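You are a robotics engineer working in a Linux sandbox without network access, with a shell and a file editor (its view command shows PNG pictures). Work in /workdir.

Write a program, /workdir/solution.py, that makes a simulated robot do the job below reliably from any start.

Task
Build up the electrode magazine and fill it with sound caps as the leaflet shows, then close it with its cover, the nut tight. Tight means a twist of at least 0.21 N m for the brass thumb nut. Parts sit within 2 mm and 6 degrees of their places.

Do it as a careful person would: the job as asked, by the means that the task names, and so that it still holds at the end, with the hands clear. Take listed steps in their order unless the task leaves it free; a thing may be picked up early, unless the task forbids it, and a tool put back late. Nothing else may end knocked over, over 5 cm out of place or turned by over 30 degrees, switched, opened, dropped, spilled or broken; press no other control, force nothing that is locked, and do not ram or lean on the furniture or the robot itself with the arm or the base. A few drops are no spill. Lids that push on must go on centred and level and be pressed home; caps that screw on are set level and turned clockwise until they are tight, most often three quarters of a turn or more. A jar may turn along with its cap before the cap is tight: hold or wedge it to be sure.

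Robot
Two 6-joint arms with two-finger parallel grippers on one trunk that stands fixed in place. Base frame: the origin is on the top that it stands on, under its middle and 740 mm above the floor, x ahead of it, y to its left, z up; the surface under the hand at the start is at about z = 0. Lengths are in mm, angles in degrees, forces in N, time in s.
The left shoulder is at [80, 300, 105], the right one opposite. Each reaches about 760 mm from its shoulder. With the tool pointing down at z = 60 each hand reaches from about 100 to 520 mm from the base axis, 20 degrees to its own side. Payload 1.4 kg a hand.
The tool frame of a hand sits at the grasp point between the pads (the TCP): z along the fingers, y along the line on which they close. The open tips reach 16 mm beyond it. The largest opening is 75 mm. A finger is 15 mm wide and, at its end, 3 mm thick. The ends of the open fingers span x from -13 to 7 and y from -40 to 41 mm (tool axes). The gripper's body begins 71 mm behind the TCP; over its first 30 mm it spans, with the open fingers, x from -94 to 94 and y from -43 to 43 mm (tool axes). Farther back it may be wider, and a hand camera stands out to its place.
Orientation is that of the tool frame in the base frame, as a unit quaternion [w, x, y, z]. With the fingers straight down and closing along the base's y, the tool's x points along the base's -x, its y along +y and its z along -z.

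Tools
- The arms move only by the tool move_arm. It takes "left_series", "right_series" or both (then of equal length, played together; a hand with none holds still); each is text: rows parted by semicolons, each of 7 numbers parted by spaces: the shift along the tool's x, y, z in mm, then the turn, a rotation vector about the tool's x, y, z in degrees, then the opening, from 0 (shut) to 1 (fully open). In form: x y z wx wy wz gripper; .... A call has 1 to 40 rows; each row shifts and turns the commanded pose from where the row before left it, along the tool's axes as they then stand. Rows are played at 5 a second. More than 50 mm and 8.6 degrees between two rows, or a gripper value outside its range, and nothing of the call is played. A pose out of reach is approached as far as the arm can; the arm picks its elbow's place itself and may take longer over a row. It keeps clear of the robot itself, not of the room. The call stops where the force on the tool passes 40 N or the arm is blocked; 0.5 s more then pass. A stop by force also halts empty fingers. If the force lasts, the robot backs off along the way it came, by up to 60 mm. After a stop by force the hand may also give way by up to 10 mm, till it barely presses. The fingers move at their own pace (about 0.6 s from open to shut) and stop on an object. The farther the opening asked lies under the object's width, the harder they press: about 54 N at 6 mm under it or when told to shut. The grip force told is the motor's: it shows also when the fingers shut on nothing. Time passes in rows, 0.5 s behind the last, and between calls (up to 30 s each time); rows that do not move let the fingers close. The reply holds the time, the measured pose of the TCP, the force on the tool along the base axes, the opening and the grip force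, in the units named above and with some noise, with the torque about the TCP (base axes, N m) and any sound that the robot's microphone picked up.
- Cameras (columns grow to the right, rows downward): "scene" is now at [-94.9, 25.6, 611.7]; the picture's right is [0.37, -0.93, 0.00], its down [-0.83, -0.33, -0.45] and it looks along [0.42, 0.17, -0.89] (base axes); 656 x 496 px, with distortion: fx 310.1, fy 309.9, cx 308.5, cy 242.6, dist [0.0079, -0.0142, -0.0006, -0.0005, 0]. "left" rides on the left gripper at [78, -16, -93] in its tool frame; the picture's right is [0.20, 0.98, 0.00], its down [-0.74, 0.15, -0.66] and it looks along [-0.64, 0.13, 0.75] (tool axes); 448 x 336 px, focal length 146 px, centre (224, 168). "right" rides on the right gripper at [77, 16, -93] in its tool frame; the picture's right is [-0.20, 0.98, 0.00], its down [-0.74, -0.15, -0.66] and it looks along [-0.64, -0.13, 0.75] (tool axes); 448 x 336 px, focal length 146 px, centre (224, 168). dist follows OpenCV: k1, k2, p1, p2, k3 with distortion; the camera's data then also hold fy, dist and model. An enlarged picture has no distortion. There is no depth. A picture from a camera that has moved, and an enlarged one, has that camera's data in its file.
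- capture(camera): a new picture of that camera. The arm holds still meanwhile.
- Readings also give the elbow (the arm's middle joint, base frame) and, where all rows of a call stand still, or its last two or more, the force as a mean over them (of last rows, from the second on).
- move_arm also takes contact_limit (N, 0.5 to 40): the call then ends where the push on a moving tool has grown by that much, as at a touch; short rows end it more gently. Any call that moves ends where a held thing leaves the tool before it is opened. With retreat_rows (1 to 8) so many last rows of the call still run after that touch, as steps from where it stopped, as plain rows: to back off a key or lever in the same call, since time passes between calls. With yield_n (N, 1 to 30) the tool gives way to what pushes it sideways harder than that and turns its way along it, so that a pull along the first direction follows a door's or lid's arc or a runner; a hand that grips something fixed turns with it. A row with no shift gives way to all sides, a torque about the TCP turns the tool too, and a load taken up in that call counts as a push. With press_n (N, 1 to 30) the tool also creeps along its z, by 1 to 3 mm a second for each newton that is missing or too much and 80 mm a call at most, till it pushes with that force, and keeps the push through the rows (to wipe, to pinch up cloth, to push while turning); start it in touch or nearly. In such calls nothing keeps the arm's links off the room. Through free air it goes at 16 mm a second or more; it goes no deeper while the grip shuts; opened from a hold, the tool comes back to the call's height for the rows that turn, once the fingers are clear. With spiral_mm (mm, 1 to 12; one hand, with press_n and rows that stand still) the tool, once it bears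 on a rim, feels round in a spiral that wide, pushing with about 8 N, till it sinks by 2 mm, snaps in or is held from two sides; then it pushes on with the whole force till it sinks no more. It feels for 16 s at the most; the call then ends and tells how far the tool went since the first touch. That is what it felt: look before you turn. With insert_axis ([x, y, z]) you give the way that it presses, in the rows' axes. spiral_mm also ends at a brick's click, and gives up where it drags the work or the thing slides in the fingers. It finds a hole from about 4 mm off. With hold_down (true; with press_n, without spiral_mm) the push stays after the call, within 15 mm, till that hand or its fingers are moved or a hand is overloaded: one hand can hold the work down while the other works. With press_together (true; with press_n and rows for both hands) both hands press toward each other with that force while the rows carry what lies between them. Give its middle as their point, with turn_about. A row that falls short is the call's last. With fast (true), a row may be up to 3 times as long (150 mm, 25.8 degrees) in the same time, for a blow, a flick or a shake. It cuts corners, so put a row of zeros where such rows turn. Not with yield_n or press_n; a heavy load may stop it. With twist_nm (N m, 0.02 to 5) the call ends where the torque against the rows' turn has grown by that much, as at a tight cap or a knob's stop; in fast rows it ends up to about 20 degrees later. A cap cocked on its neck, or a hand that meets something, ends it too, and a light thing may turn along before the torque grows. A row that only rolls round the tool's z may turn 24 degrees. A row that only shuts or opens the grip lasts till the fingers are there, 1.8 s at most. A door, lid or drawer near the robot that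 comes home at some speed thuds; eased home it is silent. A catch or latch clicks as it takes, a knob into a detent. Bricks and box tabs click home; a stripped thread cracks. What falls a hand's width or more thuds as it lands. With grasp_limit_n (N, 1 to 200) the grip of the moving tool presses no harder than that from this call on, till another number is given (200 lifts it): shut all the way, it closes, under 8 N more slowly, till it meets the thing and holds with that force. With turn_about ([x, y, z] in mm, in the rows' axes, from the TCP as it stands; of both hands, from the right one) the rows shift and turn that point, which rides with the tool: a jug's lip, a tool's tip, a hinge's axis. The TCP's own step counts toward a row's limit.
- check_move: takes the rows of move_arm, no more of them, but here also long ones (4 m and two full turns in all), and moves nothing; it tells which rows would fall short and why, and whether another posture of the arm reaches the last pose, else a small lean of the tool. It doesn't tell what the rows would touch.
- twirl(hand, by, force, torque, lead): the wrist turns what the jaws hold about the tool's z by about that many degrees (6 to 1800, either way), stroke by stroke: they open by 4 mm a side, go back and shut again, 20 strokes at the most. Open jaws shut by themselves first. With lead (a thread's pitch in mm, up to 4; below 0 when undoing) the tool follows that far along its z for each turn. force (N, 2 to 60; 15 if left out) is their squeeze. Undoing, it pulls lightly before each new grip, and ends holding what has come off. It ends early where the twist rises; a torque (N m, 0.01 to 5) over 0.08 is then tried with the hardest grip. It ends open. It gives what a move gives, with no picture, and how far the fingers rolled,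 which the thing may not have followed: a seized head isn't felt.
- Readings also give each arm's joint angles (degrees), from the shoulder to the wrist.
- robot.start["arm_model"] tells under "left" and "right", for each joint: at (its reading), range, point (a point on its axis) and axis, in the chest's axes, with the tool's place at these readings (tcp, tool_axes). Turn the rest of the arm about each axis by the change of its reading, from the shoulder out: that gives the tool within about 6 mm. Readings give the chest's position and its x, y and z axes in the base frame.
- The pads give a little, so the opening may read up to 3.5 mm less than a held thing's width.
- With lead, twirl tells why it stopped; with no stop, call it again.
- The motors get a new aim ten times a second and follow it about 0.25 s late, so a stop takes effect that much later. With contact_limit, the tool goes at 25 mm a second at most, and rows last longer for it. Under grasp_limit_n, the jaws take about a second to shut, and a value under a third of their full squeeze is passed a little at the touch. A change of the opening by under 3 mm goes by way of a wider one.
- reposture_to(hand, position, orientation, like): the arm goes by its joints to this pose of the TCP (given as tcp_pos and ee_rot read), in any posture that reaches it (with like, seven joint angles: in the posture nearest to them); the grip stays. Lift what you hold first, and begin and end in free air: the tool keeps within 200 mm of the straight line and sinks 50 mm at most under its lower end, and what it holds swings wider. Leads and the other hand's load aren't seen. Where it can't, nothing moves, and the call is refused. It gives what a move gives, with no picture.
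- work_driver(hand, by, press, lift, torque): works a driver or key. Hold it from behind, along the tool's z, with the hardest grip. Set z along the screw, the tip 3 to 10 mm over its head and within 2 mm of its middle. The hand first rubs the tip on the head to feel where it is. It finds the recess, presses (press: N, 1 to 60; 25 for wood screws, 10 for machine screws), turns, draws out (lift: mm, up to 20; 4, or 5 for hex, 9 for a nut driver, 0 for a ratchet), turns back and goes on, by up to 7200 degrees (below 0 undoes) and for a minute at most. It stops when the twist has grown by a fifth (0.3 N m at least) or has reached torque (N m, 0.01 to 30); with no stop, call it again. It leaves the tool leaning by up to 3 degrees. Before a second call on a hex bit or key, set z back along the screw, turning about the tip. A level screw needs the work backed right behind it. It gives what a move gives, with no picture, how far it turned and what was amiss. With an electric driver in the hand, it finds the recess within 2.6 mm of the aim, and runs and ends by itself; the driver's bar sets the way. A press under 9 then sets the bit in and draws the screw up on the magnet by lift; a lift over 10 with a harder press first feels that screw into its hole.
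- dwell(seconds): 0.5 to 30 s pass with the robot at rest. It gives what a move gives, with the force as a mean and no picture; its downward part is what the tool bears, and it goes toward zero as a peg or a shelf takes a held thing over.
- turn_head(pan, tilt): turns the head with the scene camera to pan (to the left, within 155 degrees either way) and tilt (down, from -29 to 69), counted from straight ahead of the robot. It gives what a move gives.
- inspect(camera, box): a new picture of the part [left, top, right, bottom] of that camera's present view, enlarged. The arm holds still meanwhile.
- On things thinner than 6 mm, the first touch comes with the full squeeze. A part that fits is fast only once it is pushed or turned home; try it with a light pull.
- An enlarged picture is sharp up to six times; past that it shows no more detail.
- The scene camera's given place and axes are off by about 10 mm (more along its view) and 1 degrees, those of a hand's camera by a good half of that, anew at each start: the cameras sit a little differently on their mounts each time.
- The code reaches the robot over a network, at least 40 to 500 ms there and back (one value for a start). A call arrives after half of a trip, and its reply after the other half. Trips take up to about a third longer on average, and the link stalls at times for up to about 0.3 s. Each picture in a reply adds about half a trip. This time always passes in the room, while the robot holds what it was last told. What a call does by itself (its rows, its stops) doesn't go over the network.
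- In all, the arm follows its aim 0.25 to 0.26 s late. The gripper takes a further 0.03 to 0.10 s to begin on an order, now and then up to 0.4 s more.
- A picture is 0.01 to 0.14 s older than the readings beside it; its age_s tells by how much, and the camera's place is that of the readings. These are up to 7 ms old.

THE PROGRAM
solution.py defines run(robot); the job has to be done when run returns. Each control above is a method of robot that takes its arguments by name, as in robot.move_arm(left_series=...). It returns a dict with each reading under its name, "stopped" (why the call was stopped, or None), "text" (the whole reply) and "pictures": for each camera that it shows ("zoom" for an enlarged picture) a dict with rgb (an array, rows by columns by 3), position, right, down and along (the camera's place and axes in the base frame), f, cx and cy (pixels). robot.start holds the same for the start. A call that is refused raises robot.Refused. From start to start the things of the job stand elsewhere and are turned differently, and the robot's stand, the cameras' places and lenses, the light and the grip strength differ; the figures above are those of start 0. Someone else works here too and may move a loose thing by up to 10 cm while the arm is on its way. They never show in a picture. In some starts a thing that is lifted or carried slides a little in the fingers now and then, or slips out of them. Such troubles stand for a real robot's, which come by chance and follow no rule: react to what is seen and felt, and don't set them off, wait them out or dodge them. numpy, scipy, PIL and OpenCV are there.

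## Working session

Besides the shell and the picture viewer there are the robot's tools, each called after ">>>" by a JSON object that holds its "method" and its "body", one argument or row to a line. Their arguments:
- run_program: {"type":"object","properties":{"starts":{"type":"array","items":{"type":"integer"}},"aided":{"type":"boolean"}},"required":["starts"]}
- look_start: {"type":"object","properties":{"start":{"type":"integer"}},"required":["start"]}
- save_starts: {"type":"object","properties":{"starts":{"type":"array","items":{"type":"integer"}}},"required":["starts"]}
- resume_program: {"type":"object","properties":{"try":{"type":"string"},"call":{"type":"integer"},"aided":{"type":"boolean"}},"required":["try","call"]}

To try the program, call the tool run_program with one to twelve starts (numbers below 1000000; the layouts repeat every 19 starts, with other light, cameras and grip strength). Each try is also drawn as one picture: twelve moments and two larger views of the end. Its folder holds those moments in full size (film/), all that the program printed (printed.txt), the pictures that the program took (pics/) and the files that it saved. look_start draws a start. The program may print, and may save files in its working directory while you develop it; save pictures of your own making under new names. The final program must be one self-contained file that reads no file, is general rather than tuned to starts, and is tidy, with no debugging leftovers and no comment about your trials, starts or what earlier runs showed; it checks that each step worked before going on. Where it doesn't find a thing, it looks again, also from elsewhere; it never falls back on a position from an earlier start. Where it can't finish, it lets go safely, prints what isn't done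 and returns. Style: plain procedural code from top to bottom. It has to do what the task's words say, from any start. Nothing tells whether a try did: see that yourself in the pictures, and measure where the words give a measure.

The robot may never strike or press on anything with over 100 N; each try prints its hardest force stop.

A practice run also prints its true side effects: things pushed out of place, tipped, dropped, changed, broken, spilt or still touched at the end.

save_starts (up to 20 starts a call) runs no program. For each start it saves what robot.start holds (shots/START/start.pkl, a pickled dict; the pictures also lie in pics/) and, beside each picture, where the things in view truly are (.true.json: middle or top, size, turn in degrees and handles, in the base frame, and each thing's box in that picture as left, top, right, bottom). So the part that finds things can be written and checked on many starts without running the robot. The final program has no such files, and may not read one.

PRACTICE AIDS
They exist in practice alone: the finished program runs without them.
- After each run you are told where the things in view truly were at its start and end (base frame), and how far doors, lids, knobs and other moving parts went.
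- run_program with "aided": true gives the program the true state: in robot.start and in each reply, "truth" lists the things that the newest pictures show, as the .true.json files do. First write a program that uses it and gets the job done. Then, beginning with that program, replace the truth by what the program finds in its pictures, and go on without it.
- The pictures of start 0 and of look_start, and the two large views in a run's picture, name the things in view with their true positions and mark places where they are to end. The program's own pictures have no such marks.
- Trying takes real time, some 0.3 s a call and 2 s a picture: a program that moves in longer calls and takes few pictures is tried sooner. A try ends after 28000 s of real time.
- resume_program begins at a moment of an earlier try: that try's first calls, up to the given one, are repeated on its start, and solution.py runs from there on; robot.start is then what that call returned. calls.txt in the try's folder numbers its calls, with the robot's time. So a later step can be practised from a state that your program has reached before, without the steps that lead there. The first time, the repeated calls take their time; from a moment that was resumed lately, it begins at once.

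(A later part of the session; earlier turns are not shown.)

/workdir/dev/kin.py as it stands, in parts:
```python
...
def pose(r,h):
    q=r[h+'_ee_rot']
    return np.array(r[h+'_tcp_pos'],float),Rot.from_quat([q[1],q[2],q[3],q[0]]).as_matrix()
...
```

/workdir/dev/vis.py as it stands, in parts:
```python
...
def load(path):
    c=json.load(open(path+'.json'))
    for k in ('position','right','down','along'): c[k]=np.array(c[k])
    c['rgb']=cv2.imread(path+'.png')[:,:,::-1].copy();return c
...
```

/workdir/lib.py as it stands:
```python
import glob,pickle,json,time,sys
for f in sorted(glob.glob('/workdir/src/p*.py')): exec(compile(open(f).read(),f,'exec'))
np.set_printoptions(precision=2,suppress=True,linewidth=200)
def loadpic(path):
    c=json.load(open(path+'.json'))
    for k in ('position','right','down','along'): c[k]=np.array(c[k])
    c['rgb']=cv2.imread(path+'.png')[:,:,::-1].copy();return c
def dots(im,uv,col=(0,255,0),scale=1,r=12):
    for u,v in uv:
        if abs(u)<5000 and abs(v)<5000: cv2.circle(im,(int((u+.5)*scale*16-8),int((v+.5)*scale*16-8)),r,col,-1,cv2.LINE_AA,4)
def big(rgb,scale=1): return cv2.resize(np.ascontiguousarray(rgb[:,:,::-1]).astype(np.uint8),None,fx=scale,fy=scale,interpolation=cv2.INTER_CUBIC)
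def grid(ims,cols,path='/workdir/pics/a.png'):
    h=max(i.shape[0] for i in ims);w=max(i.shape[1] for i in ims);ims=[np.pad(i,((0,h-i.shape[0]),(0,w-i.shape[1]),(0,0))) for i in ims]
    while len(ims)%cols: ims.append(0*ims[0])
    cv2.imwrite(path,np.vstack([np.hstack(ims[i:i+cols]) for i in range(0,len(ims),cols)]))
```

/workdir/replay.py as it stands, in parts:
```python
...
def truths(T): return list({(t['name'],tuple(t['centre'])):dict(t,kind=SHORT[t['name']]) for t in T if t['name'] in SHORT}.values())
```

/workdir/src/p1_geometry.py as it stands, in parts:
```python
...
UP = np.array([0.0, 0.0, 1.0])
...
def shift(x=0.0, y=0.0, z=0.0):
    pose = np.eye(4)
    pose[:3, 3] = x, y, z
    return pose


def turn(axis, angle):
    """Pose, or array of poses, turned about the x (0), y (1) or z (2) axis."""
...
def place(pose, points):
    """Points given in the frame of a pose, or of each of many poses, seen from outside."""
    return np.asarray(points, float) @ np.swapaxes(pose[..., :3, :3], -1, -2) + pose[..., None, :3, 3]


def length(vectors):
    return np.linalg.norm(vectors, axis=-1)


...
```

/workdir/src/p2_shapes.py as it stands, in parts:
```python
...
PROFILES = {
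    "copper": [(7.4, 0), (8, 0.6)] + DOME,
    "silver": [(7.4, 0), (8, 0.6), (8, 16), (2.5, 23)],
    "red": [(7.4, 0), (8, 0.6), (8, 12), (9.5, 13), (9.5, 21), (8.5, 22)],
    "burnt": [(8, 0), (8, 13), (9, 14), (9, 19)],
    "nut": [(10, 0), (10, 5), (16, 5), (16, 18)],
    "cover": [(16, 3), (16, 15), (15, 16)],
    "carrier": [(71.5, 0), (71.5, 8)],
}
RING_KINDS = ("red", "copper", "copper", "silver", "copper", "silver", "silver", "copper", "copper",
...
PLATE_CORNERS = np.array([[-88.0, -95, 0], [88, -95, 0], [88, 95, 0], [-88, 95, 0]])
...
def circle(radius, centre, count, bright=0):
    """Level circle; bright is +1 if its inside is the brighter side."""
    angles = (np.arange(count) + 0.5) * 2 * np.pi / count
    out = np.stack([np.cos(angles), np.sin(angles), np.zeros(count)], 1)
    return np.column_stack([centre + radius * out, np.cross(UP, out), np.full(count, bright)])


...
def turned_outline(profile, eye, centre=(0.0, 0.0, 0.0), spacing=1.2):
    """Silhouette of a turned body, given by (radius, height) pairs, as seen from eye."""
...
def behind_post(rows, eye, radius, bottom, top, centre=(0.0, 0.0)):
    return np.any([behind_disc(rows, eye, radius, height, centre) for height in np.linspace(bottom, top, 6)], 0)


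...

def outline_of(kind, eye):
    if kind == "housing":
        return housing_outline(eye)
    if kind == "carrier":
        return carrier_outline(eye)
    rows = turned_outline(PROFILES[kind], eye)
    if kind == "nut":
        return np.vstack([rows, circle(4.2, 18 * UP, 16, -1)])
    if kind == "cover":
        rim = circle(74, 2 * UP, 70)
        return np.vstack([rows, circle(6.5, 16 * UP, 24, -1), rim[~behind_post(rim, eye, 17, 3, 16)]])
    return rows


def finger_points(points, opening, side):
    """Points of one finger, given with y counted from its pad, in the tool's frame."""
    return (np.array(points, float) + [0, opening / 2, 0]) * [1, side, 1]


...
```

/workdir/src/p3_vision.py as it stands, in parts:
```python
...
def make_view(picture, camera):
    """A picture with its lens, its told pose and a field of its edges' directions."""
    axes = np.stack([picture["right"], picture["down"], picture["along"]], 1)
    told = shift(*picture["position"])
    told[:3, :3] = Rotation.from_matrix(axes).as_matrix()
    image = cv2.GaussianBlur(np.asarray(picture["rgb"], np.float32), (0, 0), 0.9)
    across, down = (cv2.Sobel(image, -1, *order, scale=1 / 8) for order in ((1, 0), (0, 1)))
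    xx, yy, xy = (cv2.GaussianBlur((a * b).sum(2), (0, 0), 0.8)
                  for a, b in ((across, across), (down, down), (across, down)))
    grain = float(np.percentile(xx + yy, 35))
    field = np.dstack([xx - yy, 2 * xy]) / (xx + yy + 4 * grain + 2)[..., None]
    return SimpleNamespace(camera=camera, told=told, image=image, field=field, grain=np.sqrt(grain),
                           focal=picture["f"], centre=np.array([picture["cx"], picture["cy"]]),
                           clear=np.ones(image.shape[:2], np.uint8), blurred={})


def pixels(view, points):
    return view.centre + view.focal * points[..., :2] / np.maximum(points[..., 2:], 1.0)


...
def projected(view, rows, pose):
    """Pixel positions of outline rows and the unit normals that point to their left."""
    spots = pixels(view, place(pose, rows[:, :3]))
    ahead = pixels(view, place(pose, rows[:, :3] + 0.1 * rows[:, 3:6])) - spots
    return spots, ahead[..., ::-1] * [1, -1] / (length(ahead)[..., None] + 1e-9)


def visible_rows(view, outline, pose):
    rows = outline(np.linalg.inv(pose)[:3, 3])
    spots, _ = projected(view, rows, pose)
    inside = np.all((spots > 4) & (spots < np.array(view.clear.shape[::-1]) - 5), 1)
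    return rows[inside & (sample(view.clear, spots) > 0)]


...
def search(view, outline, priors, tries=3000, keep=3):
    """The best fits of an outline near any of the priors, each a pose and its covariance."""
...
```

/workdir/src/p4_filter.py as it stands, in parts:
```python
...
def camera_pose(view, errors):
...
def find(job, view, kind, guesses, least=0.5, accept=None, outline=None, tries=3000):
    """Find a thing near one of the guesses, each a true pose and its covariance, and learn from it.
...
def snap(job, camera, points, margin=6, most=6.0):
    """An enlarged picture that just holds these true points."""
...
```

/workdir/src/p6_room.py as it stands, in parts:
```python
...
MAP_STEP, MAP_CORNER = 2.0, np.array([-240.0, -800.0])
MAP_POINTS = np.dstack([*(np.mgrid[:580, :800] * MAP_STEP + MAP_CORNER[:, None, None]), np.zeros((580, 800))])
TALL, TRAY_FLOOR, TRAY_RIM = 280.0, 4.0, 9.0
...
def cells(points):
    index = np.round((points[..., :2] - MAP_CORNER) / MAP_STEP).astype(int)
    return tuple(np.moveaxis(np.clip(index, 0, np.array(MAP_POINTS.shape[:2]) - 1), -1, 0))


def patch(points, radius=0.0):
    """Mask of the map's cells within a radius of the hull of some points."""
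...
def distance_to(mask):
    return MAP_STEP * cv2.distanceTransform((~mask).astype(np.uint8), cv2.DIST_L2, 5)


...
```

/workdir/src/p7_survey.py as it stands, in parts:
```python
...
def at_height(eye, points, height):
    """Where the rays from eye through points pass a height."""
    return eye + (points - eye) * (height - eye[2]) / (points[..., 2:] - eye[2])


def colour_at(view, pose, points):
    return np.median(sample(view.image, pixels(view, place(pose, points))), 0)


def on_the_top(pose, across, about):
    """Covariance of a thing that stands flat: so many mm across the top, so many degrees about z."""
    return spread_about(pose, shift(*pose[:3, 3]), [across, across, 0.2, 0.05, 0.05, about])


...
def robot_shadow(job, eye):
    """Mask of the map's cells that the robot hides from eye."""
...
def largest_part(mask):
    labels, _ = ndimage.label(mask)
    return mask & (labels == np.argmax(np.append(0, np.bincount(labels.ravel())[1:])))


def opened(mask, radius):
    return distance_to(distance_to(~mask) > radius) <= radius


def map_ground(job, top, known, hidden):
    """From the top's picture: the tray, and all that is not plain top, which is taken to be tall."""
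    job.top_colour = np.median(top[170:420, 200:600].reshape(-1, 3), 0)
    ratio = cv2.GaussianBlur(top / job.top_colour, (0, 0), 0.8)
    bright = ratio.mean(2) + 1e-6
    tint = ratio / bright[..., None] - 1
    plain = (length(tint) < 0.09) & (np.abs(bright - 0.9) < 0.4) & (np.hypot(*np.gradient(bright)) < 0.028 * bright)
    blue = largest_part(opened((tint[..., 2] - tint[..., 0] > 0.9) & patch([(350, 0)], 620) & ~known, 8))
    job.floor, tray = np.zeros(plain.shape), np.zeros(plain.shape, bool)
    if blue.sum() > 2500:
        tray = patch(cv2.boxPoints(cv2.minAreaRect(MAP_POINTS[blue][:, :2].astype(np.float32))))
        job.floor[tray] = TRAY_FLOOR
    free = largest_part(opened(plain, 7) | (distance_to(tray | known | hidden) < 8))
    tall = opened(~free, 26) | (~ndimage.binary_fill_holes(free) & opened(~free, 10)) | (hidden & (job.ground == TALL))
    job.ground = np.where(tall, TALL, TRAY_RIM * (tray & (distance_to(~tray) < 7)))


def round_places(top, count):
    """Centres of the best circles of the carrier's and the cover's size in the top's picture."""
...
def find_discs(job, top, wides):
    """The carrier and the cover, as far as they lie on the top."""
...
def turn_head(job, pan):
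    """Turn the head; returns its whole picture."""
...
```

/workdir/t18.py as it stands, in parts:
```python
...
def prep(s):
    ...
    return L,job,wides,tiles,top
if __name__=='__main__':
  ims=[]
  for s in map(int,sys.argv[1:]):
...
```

View /workdir/pics/a.png

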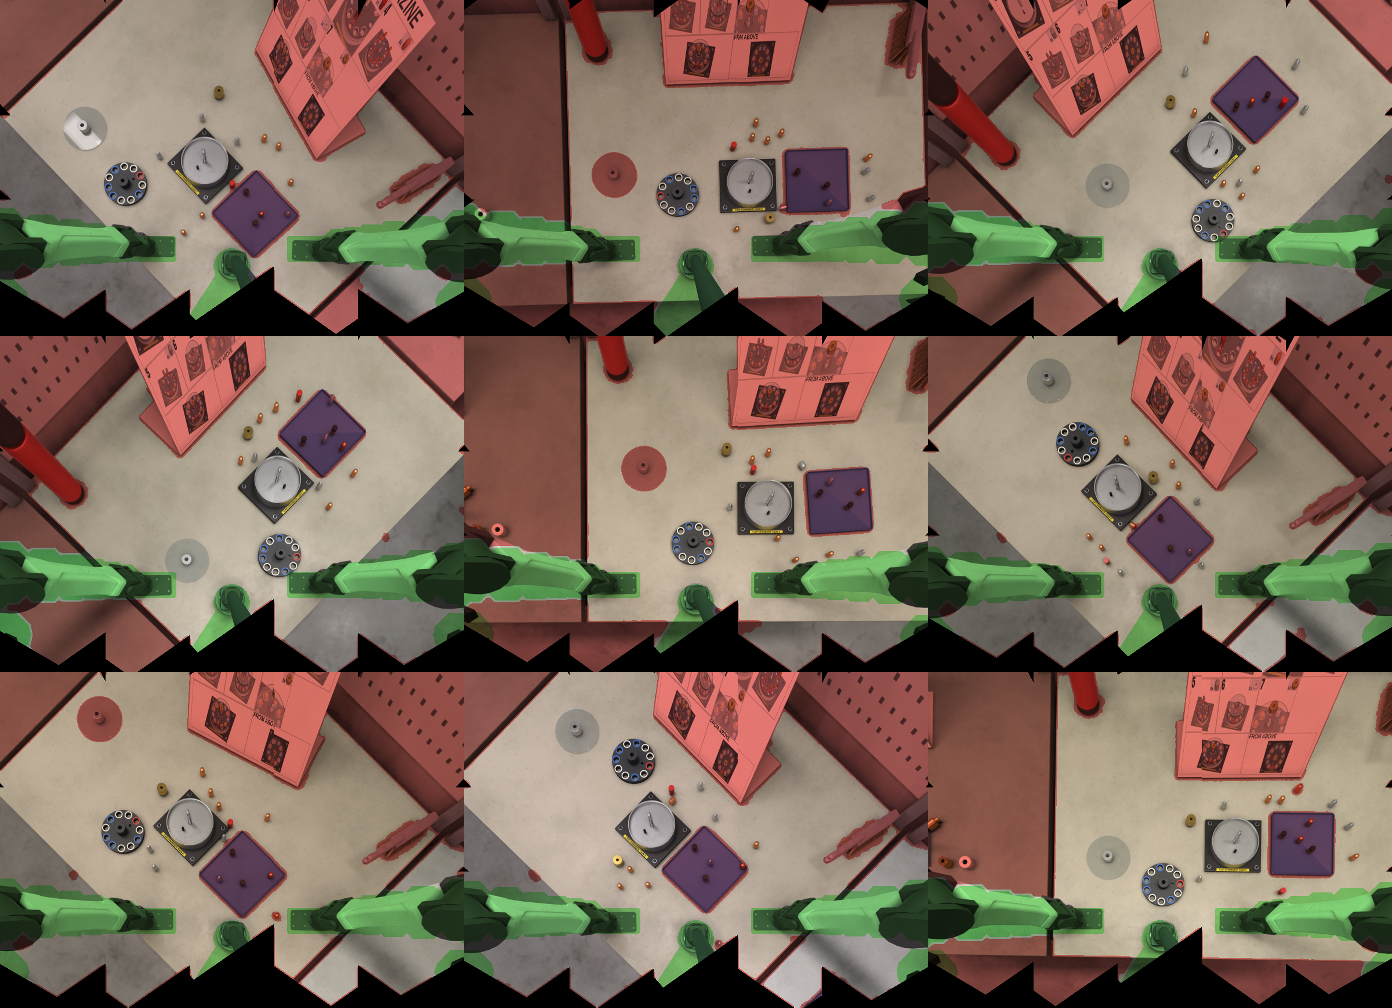

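```bash
cd /workdir; cat > t19.py <<'E'
exec(open("t18.py").read().split("\nif __name__")[0])
ims=[]
for s in (0,1,4,6,8,10):
    L,job,wides,tiles,top=prep(s);T={t['kind']:t for t in truths(L['truth'])}
    tc=np.median(top[170:420, 200:600].reshape(-1, 3), 0);tr=[t for t in L['truth'] if 'tray' in t['name']]
    if tr: c=np.median(top[patch([tr[0]['centre']],60)],0);print(s,tc,c,c/tc/(c/tc).mean())
    P=round_places(top,5);c=P[np.argmin(length(P-T['cover']['centre']))];print(c,T['cover']['centre'])
    turn_head(job,35);v=snap(job,'scene',circle(95,c,12)[:,:3]);f=find(job,v,'cover',[(shift(*c),on_the_top(shift(*c),5,.01))],0)
    print(f.support,f.surprise);im=big(v.image,2);rows=visible_rows(v,lambda e:outline_of('cover',e),f.pose);dots(im,projected(v,rows,f.pose)[0],scale=2,r=14)
    u=(2*pixels(v,f.pose[:3,3])).astype(int);ims.append(im[u[1]-170:u[1]+130,u[0]-220:u[0]+220])
grid(ims,3)
E
python3 t19.py
```

```text
[476. 504.   0.] [456.0, 516.0, 8.0]
0.5190980133371724 1.2156475035508625
[316. 280.   0.] [317.0, 264.0, 8.0]
0.460234776185765 1.1869339986749772
[278. 180.   0.] [271.0, 182.0, 8.0]
0.6246928651302083 0.3653272774258415
[144. 154.   0.] [142.0, 145.0, 8.0]
0.5313999897894252 3.4247193208107665
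[462. 178.   0.] [452.0, 173.0, 8.0]
0.43912249122387664 1.9872532621363954
[756. 456.   0.] [745.0, 452.0, 8.0]
0.47868637768371924 5.885220980115258
```

View /workdir/pics/a.png

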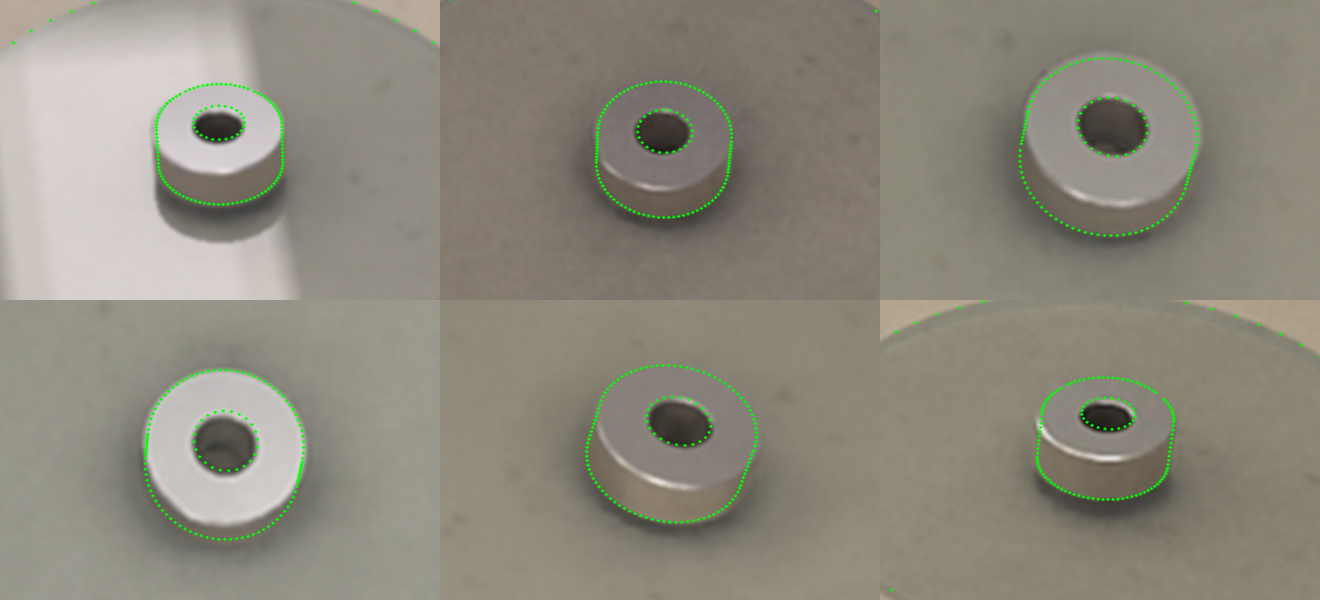

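```bash
cd /workdir; python3 - <<'E'
p='/workdir/src/p2_shapes.py';s=open(p).read()
a=s.index('def outline_of');b=s.index('def finger_points')
s=s[:a]+'''def cover_outline(eye):
    rim = np.vstack([circle(74, 0, 90), circle(74, 3 * UP, 90)])
    rim = rim[(rim[:, :2] @ eye[:2] > 74 ** 2) == (rim[:, 2] == 0)]
    return np.vstack([rim[~behind_post(rim, eye, 17, 3, 16)], circle(6.5, 16 * UP, 30, -1), circle(15.6, 16 * UP, 30)])


def outline_of(kind, eye):
    if kind not in PROFILES:
        return {"housing": housing_outline, "carrier": carrier_outline, "cover": cover_outline}[kind](eye)
    rows = turned_outline(PROFILES[kind], eye)
    return np.vstack([rows, circle(4.2, 18 * UP, 16, -1)]) if kind == "nut" else rows


'''+s[b:]
s=s.replace('''    "cover": [(16, 3), (16, 15), (15, 16)],
    "carrier": [(71.5, 0), (71.5, 8)],
''','')
open(p,'w').write(s)
E
cat > t19.py <<'E'
exec(open("t18.py").read().split("\nif __name__")[0])
for s,c in ((1,(275,-425)),(4,(566,-318)),(6,(566,-318)),(8,(337,-489)),(10,(212,-35))):
    L,job,wides,tiles,top=prep(s)
    tc=np.median(top[170:420, 200:600].reshape(-1, 3), 0)
    c=np.median(top[patch([c],60)],0);print(s,tc,c,c/tc/(c/tc).mean(),patch([(350, 0)], 620).sum())
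E
python3 t19.py
```

```text
1 [155.06 138.41 122.88] [ 71.48  90.79 139.2 ] [0.61 0.87 1.51] 294025
4 [168.21 156.08 139.45] [ 75.34 101.37 153.82] [0.61 0.89 1.5 ] 294025
6 [171.97 162.3  147.3 ] [ 77.52 106.1  163.09] [0.61 0.89 1.5 ] 294025
8 [180.47 165.23 144.45] [ 79.35 105.17 157.37] [0.61 0.88 1.51] 294025
10 [170.69 155.84 137.65] [ 87.59 109.03 154.18] [0.66 0.9  1.44] 294025
```

```bash
cd /workdir; sed -i 's/tint\[..., 0\] > 0.9)/tint[..., 0] > 0.45)/' src/p7_survey.py; python3 - <<'E'
p='/workdir/src/p6_room.py';s=open(p).read()
s=s.replace("return MAP_STEP * cv2.distanceTransform((~mask).astype(np.uint8), cv2.DIST_L2, 5)","return MAP_STEP * np.minimum(cv2.distanceTransform((~mask).astype(np.uint8), cv2.DIST_L2, 5), 1e4)")
open(p,'w').write(s)
p='/workdir/src/p7_survey.py';s=open(p).read()
s=s.replace('''    free = largest_part(opened(plain, 7) | (distance_to(tray | known | hidden) < 8))
''','''    job.plain = largest_part(opened(plain, 7))
    free = job.plain | (distance_to(tray | known | hidden) < 8)
''')
open(p,'w').write(s)
E
cat > t19.py <<'E'
exec(open("t18.py").read().split("\nif __name__")[0])
D={}
for s in (0,1,2,4,6,7,8,9,10,12):
    L,job,wides,tiles,top=prep(s);job.loose=find_discs(job,top,wides);H=job.fixed['housing']
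    hidden=np.where(MAP_POINTS[...,1]>-145,*[robot_shadow(job,camera_pose(w,job.errors)[:3,3]) for w in wides])
    known=patch(place(H,PLATE_CORNERS),6)
    for t in job.loose: known|=patch([t.pose[:3,3]],80)
    map_ground(job,top,known,hidden);job.robot=None;job.wide=None
    print(s,[t.kind for t in job.loose],job.floor.sum()/4*4)
    D[s]=dict(job=job,top=top.astype(np.uint8),hidden=hidden,known=known,truth=truths(L['truth']))
pickle.dump(D,open('prep.pkl','wb'))
E
python3 t19.py
cat > t20.py <<'E'
exec(open('/workdir/lib.py').read());exec(open('replay.py').read())
D=pickle.load(open('prep.pkl','rb'))
def blobs(job,view,centre):
    cam=camera_pose(view,job.errors);size=6*view.focal/length(cam[:3,3]-centre)
    strong=view.field*length(view.field)[...,None]**2
    b=cv2.GaussianBlur(length(strong),(0,0),size)-length(cv2.GaussianBlur(strong,(0,0),size))
    v,u=np.nonzero((b==ndimage.maximum_filter(b,int(2*size)))&(b>.12))
    rays=np.column_stack([(np.column_stack([u,v])-view.centre)/view.focal,np.ones(len(u))])
    return at_height(cam[:3,3],place(cam,rays),11),b[v,u]
if __name__=='__main__':
  for s,d in D.items():
    L=pickle.load(open(f'runs/014_start{s}/log.pkl','rb'));job=d['job'];P=[];B=[];C=[]
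    tiles=[(np.array([x,y,0.]),make_view(p,'scene')) for (x,y),p in L['tiles']];cs=np.array([c for c,_ in tiles])
    for k,(c,v) in enumerate(tiles):
        p,b=blobs(job,v,c);m=(length(p[:,None]-cs).argmin(1)==k)&(job.ground[cells(p)]<TALL)&~d['hidden'][cells(p)]&~opened(d['known'],1)[cells(p)]
        m=(length(p[:,None]-cs).argmin(1)==k)&(distance_to(job.plain|(job.floor>0))[cells(p)]<30)
        P+=list(p[m]);B+=list(b[m]);C+=[colour_at(v,np.linalg.inv(camera_pose(v,job.errors))@shift(*x),circle(3,0,9)[:,:3])/job.top_colour for x in p[m]]
    P=np.array(P);B=np.array(B);T=[t for t in d['truth'] if t['kind'] not in('cover','carrier') and t['centre'][1]<650];X=np.array([t['centre'] for t in T],float)
    off=np.mean([t.pose[:3,3]-next(u['centre'] for u in d['truth'] if u['kind']==t.kind) for t in job.loose],0)*[1,1,0];Y=X+off
    for it in range(3):
        j=length(Y[:,None,:2]-P[:,:2]).argmin(1);A=np.c_[X[:,:2],np.ones(len(X))];Y=A@np.linalg.lstsq(A,P[j],rcond=None)[0]
    print(s,len(P),'dist',length((Y-P[j])[:,:2]).round().astype(int),'b',B[j].min().round(2),'n>',(B>=B[j].min()).sum())
    if s in(0,6,12): print(' '.join(f"{t['kind'][:3]}{C[i]}" for t,i in zip(T,j)))
E
python3 t20.py
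```

```text
0 ['cover', 'carrier'] 47404.0
1 ['cover', 'carrier'] 47424.0
2 ['cover', 'carrier'] 47428.0
4 ['cover', 'carrier'] 47112.0
6 ['cover', 'carrier'] 47760.0
7 ['cover', 'carrier'] 47764.0
8 ['cover', 'carrier'] 47688.0
9 ['cover', 'carrier'] 46820.0
10 ['carrier', 'cover'] 47124.0
12 ['carrier', 'cover'] 46872.0
0 133 dist [8 1 0 1 2 6 3 6 2 5 1 8] b 0.25 n> 96
red[0.6  0.42 0.4 ] cop[0.85 0.51 0.31] cop[1.03 0.76 0.59] sil[0.49 0.56 0.79] cop[0.82 0.5  0.3 ] sil[0.78 0.79 0.8 ] sil[0.71 0.74 0.79] cop[0.81 0.52 0.32] cop[0.49 0.4  0.45] sil[0.81 0.81 0.83] cop[1.03 0.73 0.56] nut[0.63 0.56 0.31]
1 133 dist [ 1  6  1  3  2  6  3  4  2 10  1  7  2] b 0.32 n> 77
2 131 dist [3 2 2 2 2 2 2 3 1 3 2 4] b 0.24 n> 115
4 120 dist [4 6 1 2 8 4 6 2 3 1 3 5] b 0.29 n> 97
6 146 dist [ 2  5  4 14  2  4  2  5  2  4  5  1] b 0.27 n> 117
red[0.74 0.23 0.22] cop[0.94 0.7  0.47] cop[0.8  0.47 0.26] sil[0.91 0.92 0.89] cop[0.83 0.49 0.28] sil[0.61 0.62 0.61] sil[0.4  0.51 0.77] cop[1.27 0.9  0.63] cop[0.38 0.3  0.29] sil[0.53 0.6  0.81] cop[0.96 0.66 0.5 ] nut[0.68 0.59 0.34]
7 127 dist [ 3  1  6  5  3 11  4  3  1  7  1  7] b 0.22 n> 115
8 144 dist [2 0 8 4 6 5 1 1 3 8 8 4] b 0.33 n> 93
9 123 dist [9 7 3 7 1 5 6 2 7 3 8 4] b 0.33 n> 77
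10 115 dist [3 1 3 1 3 3 2 3 2 2 2 7] b 0.29 n> 80
12 112 dist [7 4 6 8 2 2 2 4 3 2 6 1] b 0.33 n> 70
red[0.64 0.55 0.52] cop[0.79 0.55 0.4 ] cop[0.78 0.47 0.27] sil[0.69 0.68 0.67] cop[1.27 0.97 0.68] sil[0.42 0.52 0.81] sil[0.74 0.76 0.75] cop[1.25 0.92 0.64] cop[1.18 0.85 0.6 ] sil[0.72 0.73 0.74] cop[0.84 0.56 0.39] nut[1.41 1.3  0.82]
```

```bash
cd /workdir; python3 - <<'E'
p='/workdir/src/p3_vision.py';s=open(p).read()
s=s.replace('''    field = np.dstack([xx - yy, 2 * xy]) / (xx + yy + 4 * grain + 2)[..., None]
''','''    field = np.dstack([xx - yy, 2 * xy]) / (cv2.dilate(xx + yy, np.ones((3, 3))) + 6 * grain + 4)[..., None]
''')
open(p,'w').write(s)
E
cat > t20.py <<'E'
exec(open('/workdir/lib.py').read());exec(open('replay.py').read())
D=pickle.load(open('prep.pkl','rb'))
def resting(kind,point,floor,count=12):
    poses=[shift(*point[:2],floor)]
    if kind!='nut': poses+=[shift(*point[:2],floor+8)@turn(2,yaw)@turn(1,np.pi/2)@shift(z=-11) for yaw in 2*np.pi*np.arange(count)/count]
    return poses
def blobs(job,view,centre):
    cam=camera_pose(view,job.errors);to=np.linalg.inv(cam);out=[]
    field=cv2.GaussianBlur(view.field,(0,0),.7)
    for mid in centre+TILE/3*np.array([(a,b,0) for a in (-1,0,1) for b in (-1,0,1)]):
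        box=pixels(view,place(to,mid+np.array([(a,b,11) for a in (-85,85) for b in (-85,85)])));lo=np.clip(box.min(0),0,None).astype(int);hi=np.clip(box.max(0),0,None).astype(int)
        f=field[lo[1]:hi[1],lo[0]:hi[0]]
        if f.size<2000: continue
        S=[]
        for kind,pose in [('copper',p) for p in resting('copper',mid,0)[:7]]+[('silver',shift(*mid)),('red',shift(*mid)),('nut',shift(*mid))]:
            rel=to@pose;rows=outline_of(kind,np.linalg.inv(rel)[:3,3]);spots,n=projected(view,rows,rel)
            spots=np.round(spots-pixels(view,place(rel,[11*UP])[0])).astype(int);half=np.abs(spots).max()
            k=np.zeros((2*half+1,2*half+1,2),np.float32)
            np.add.at(k,(half+spots[:,1],half+spots[:,0]),np.column_stack([n[:,0]**2-n[:,1]**2,2*n[:,0]*n[:,1]])/len(rows))
            S.append(sum(cv2.filter2D(f[...,c],-1,k[...,c],borderType=cv2.BORDER_CONSTANT) for c in (0,1)))
        b=np.max(S,0);v,u=np.nonzero((b==ndimage.maximum_filter(b,21))&(b>.25))
        rays=np.column_stack([(np.column_stack([u,v])+lo-view.centre)/view.focal,np.ones(len(u))]);p=at_height(cam[:3,3],place(cam,rays),11)
        m=np.abs(p-mid)[:,:2].max(1)<TILE/6+3
        out+=list(np.column_stack([p,b[v,u],np.argmax(S,0)[v,u]])[m])
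    out=np.array(out).reshape(-1,5);return out[:,:3],out[:,3]
if __name__=='__main__':
  for s,d in D.items():
    L=pickle.load(open(f'runs/014_start{s}/log.pkl','rb'));job=d['job'];P=[];B=[];C=[];t0=time.time()
    tiles=[(np.array([x,y,0.]),make_view(p,'scene')) for (x,y),p in L['tiles']];cs=np.array([c for c,_ in tiles])
    ok=(distance_to(job.plain|(job.floor>0))<20)&(distance_to(~d['known'])<10)&(distance_to(~d['hidden'])<12)
    for k,(c,v) in enumerate(tiles):
        p,b=blobs(job,v,c);m=ok[cells(p)]
        P+=list(p[m]);B+=list(b[m]);C+=[colour_at(v,np.linalg.inv(camera_pose(v,job.errors))@shift(*x),circle(3,0,9)[:,:3])/job.top_colour for x in p[m]]
    P=np.array(P);B=np.array(B);T=[t for t in d['truth'] if t['kind'] not in('cover','carrier') and t['centre'][1]<650];X=np.array([t['centre'] for t in T],float)
    off=np.mean([t.pose[:3,3]-next(u['centre'] for u in d['truth'] if u['kind']==t.kind) for t in job.loose],0)*[1,1,0];Y=X+off
    for it in range(3):
        j=(length(Y[:,None,:2]-P[:,:2])-20*B).argmin(1);A=np.c_[X[:,:2],np.ones(len(X))];Y=A@np.linalg.lstsq(A,P[j],rcond=None)[0]
    print(s,len(P),'dist',length((Y-P[j])[:,:2]).round().astype(int),'b',np.sort(B[j])[:3],'others',np.sort(np.delete(B,j))[::-1][:8],round(time.time()-t0,1))
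    if s in(0,6,12): print(' '.join(f"{t['kind'][:3]}{C[i]}" for t,i in zip(T,j)))
E
python3 t20.py
```

```text
0 55 dist [ 1  1  2  3  1  3  3  4  1  5  1 10] b [0.36 0.43 0.54] others [0.61 0.61 0.57 0.57 0.47 0.39 0.38 0.36] 14.0
red[1.09 0.33 0.31] cop[0.8  0.47 0.28] cop[0.99 0.7  0.48] sil[0.58 0.64 0.77] cop[0.8  0.47 0.26] sil[0.62 0.64 0.69] sil[0.65 0.66 0.68] cop[0.87 0.52 0.3 ] cop[0.91 0.64 0.47] sil[0.63 0.65 0.67] cop[1.06 0.77 0.53] nut[0.62 0.51 0.25]
1 75 dist [ 4 19  2  4  4  8  3  2  2 10  0 42  8] b [0.25 0.37 0.5 ] others [0.7  0.69 0.68 0.66 0.6  0.42 0.42 0.39] 13.9
2 64 dist [1 0 0 1 4 1 1 2 1 0 3 0] b [0.49 0.56 0.6 ] others [0.71 0.61 0.61 0.41 0.36 0.35 0.34 0.33] 13.1
4 67 dist [4 2 0 0 4 3 2 1 1 1 0 0] b [0.63 0.65 0.66] others [0.76 0.57 0.52 0.41 0.38 0.33 0.33 0.32] 13.4
6 65 dist [2 1 2 0 1 4 3 2 2 1 2 0] b [0.46 0.49 0.58] others [0.6  0.58 0.52 0.45 0.36 0.35 0.34 0.33] 12.7
red[0.7  0.22 0.2 ] cop[0.85 0.5  0.3 ] cop[0.86 0.52 0.3 ] sil[0.69 0.7  0.73] cop[0.84 0.5  0.29] sil[0.68 0.69 0.7 ] sil[0.59 0.65 0.83] cop[0.86 0.51 0.3 ] cop[0.63 0.4  0.31] sil[0.6  0.68 0.86] cop[0.88 0.52 0.3 ] nut[0.68 0.59 0.34]
7 64 dist [1 1 1 1 2 8 1 0 4 3 0 1] b [0.34 0.56 0.61] others [0.74 0.68 0.63 0.55 0.51 0.38 0.36 0.33] 13.3
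8 61 dist [1 0 1 3 1 3 1 1 2 3 2 1] b [0.53 0.55 0.57] others [0.73 0.64 0.63 0.56 0.42 0.38 0.35 0.34] 13.3
9 56 dist [ 0  1  4  2  5  1  1  4  2  4  1 16] b [0.3  0.42 0.48] others [0.67 0.62 0.57 0.54 0.53 0.41 0.39 0.36] 13.7
10 48 dist [ 42  27  16  23  17  29   8  29   5   4  21 110] b [0.27 0.45 0.45] others [0.6  0.54 0.52 0.39 0.36 0.33 0.33 0.32] 12.9
12 68 dist [ 6  6  5  3 13  1  2 12  8  1  3 36] b [0.4  0.41 0.47] others [0.69 0.63 0.57 0.52 0.38 0.37 0.36 0.36] 12.8
red[0.71 0.26 0.26] cop[0.81 0.48 0.29] cop[0.82 0.49 0.29] sil[0.6  0.61 0.62] cop[0.8  0.48 0.27] sil[0.48 0.55 0.75] sil[0.71 0.73 0.78] cop[0.8  0.47 0.27] cop[0.82 0.5  0.3 ] sil[0.65 0.69 0.74] cop[0.8  0.49 0.34] nut[0.8  0.47 0.27]
```

```bash
cd /workdir; cat > t21.py <<'E'
exec(open("t20.py").read().split("\nif __name__")[0])
ims=[]
for s,kind,pick in [(s,'nut',None) for s in (0,1,4,9,10,12)]+[(s,None,1) for s in (1,7,8,9,12)]+[(4,'burnt',(532,-250))]:
    d=D[s];L=pickle.load(open(f'runs/014_start{s}/log.pkl','rb'));job=d['job']
    off=np.mean([t.pose[:3,3]-next(u['centre'] for u in d['truth'] if u['kind']==t.kind) for t in job.loose],0)*[1,1,0]
    t=dict(centre=[*pick,14],tilt=0) if kind=='burnt' else next(t for t in d['truth'] if (t['kind']==kind if kind else t['tilt']>20));c=np.array(t['centre'])+off
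    k=np.argmin([length(np.array(xy)-c[:2]) for xy,_ in L['tiles']]);v=make_view(L['tiles'][k][1],'scene');to=np.linalg.inv(camera_pose(v,job.errors))
    u=pixels(v,place(to,[c])[0]).astype(int);im=big(L['tiles'][k][1]['rgb'],3)
    if kind=='nut':
        P=shift(*c[:2]);f=search(v,lambda e:outline_of('nut',e),[(to@P,on_the_top(P,4,.01))])[0];print(f.support)
        dots(im,projected(v,visible_rows(v,lambda e:outline_of('nut',e),f.pose),f.pose)[0][::2],scale=3,r=14)
    ims.append(im[max(0,3*u[1]-110):3*u[1]+110,max(0,3*u[0]-110):3*u[0]+110])
grid(ims,6)
E
python3 t21.py
```

```text
0.5229494333085053
0.5046635408524083
0.5240625660955348
0.5402620906415277
0.5637509593514967
0.46672116765770433
```

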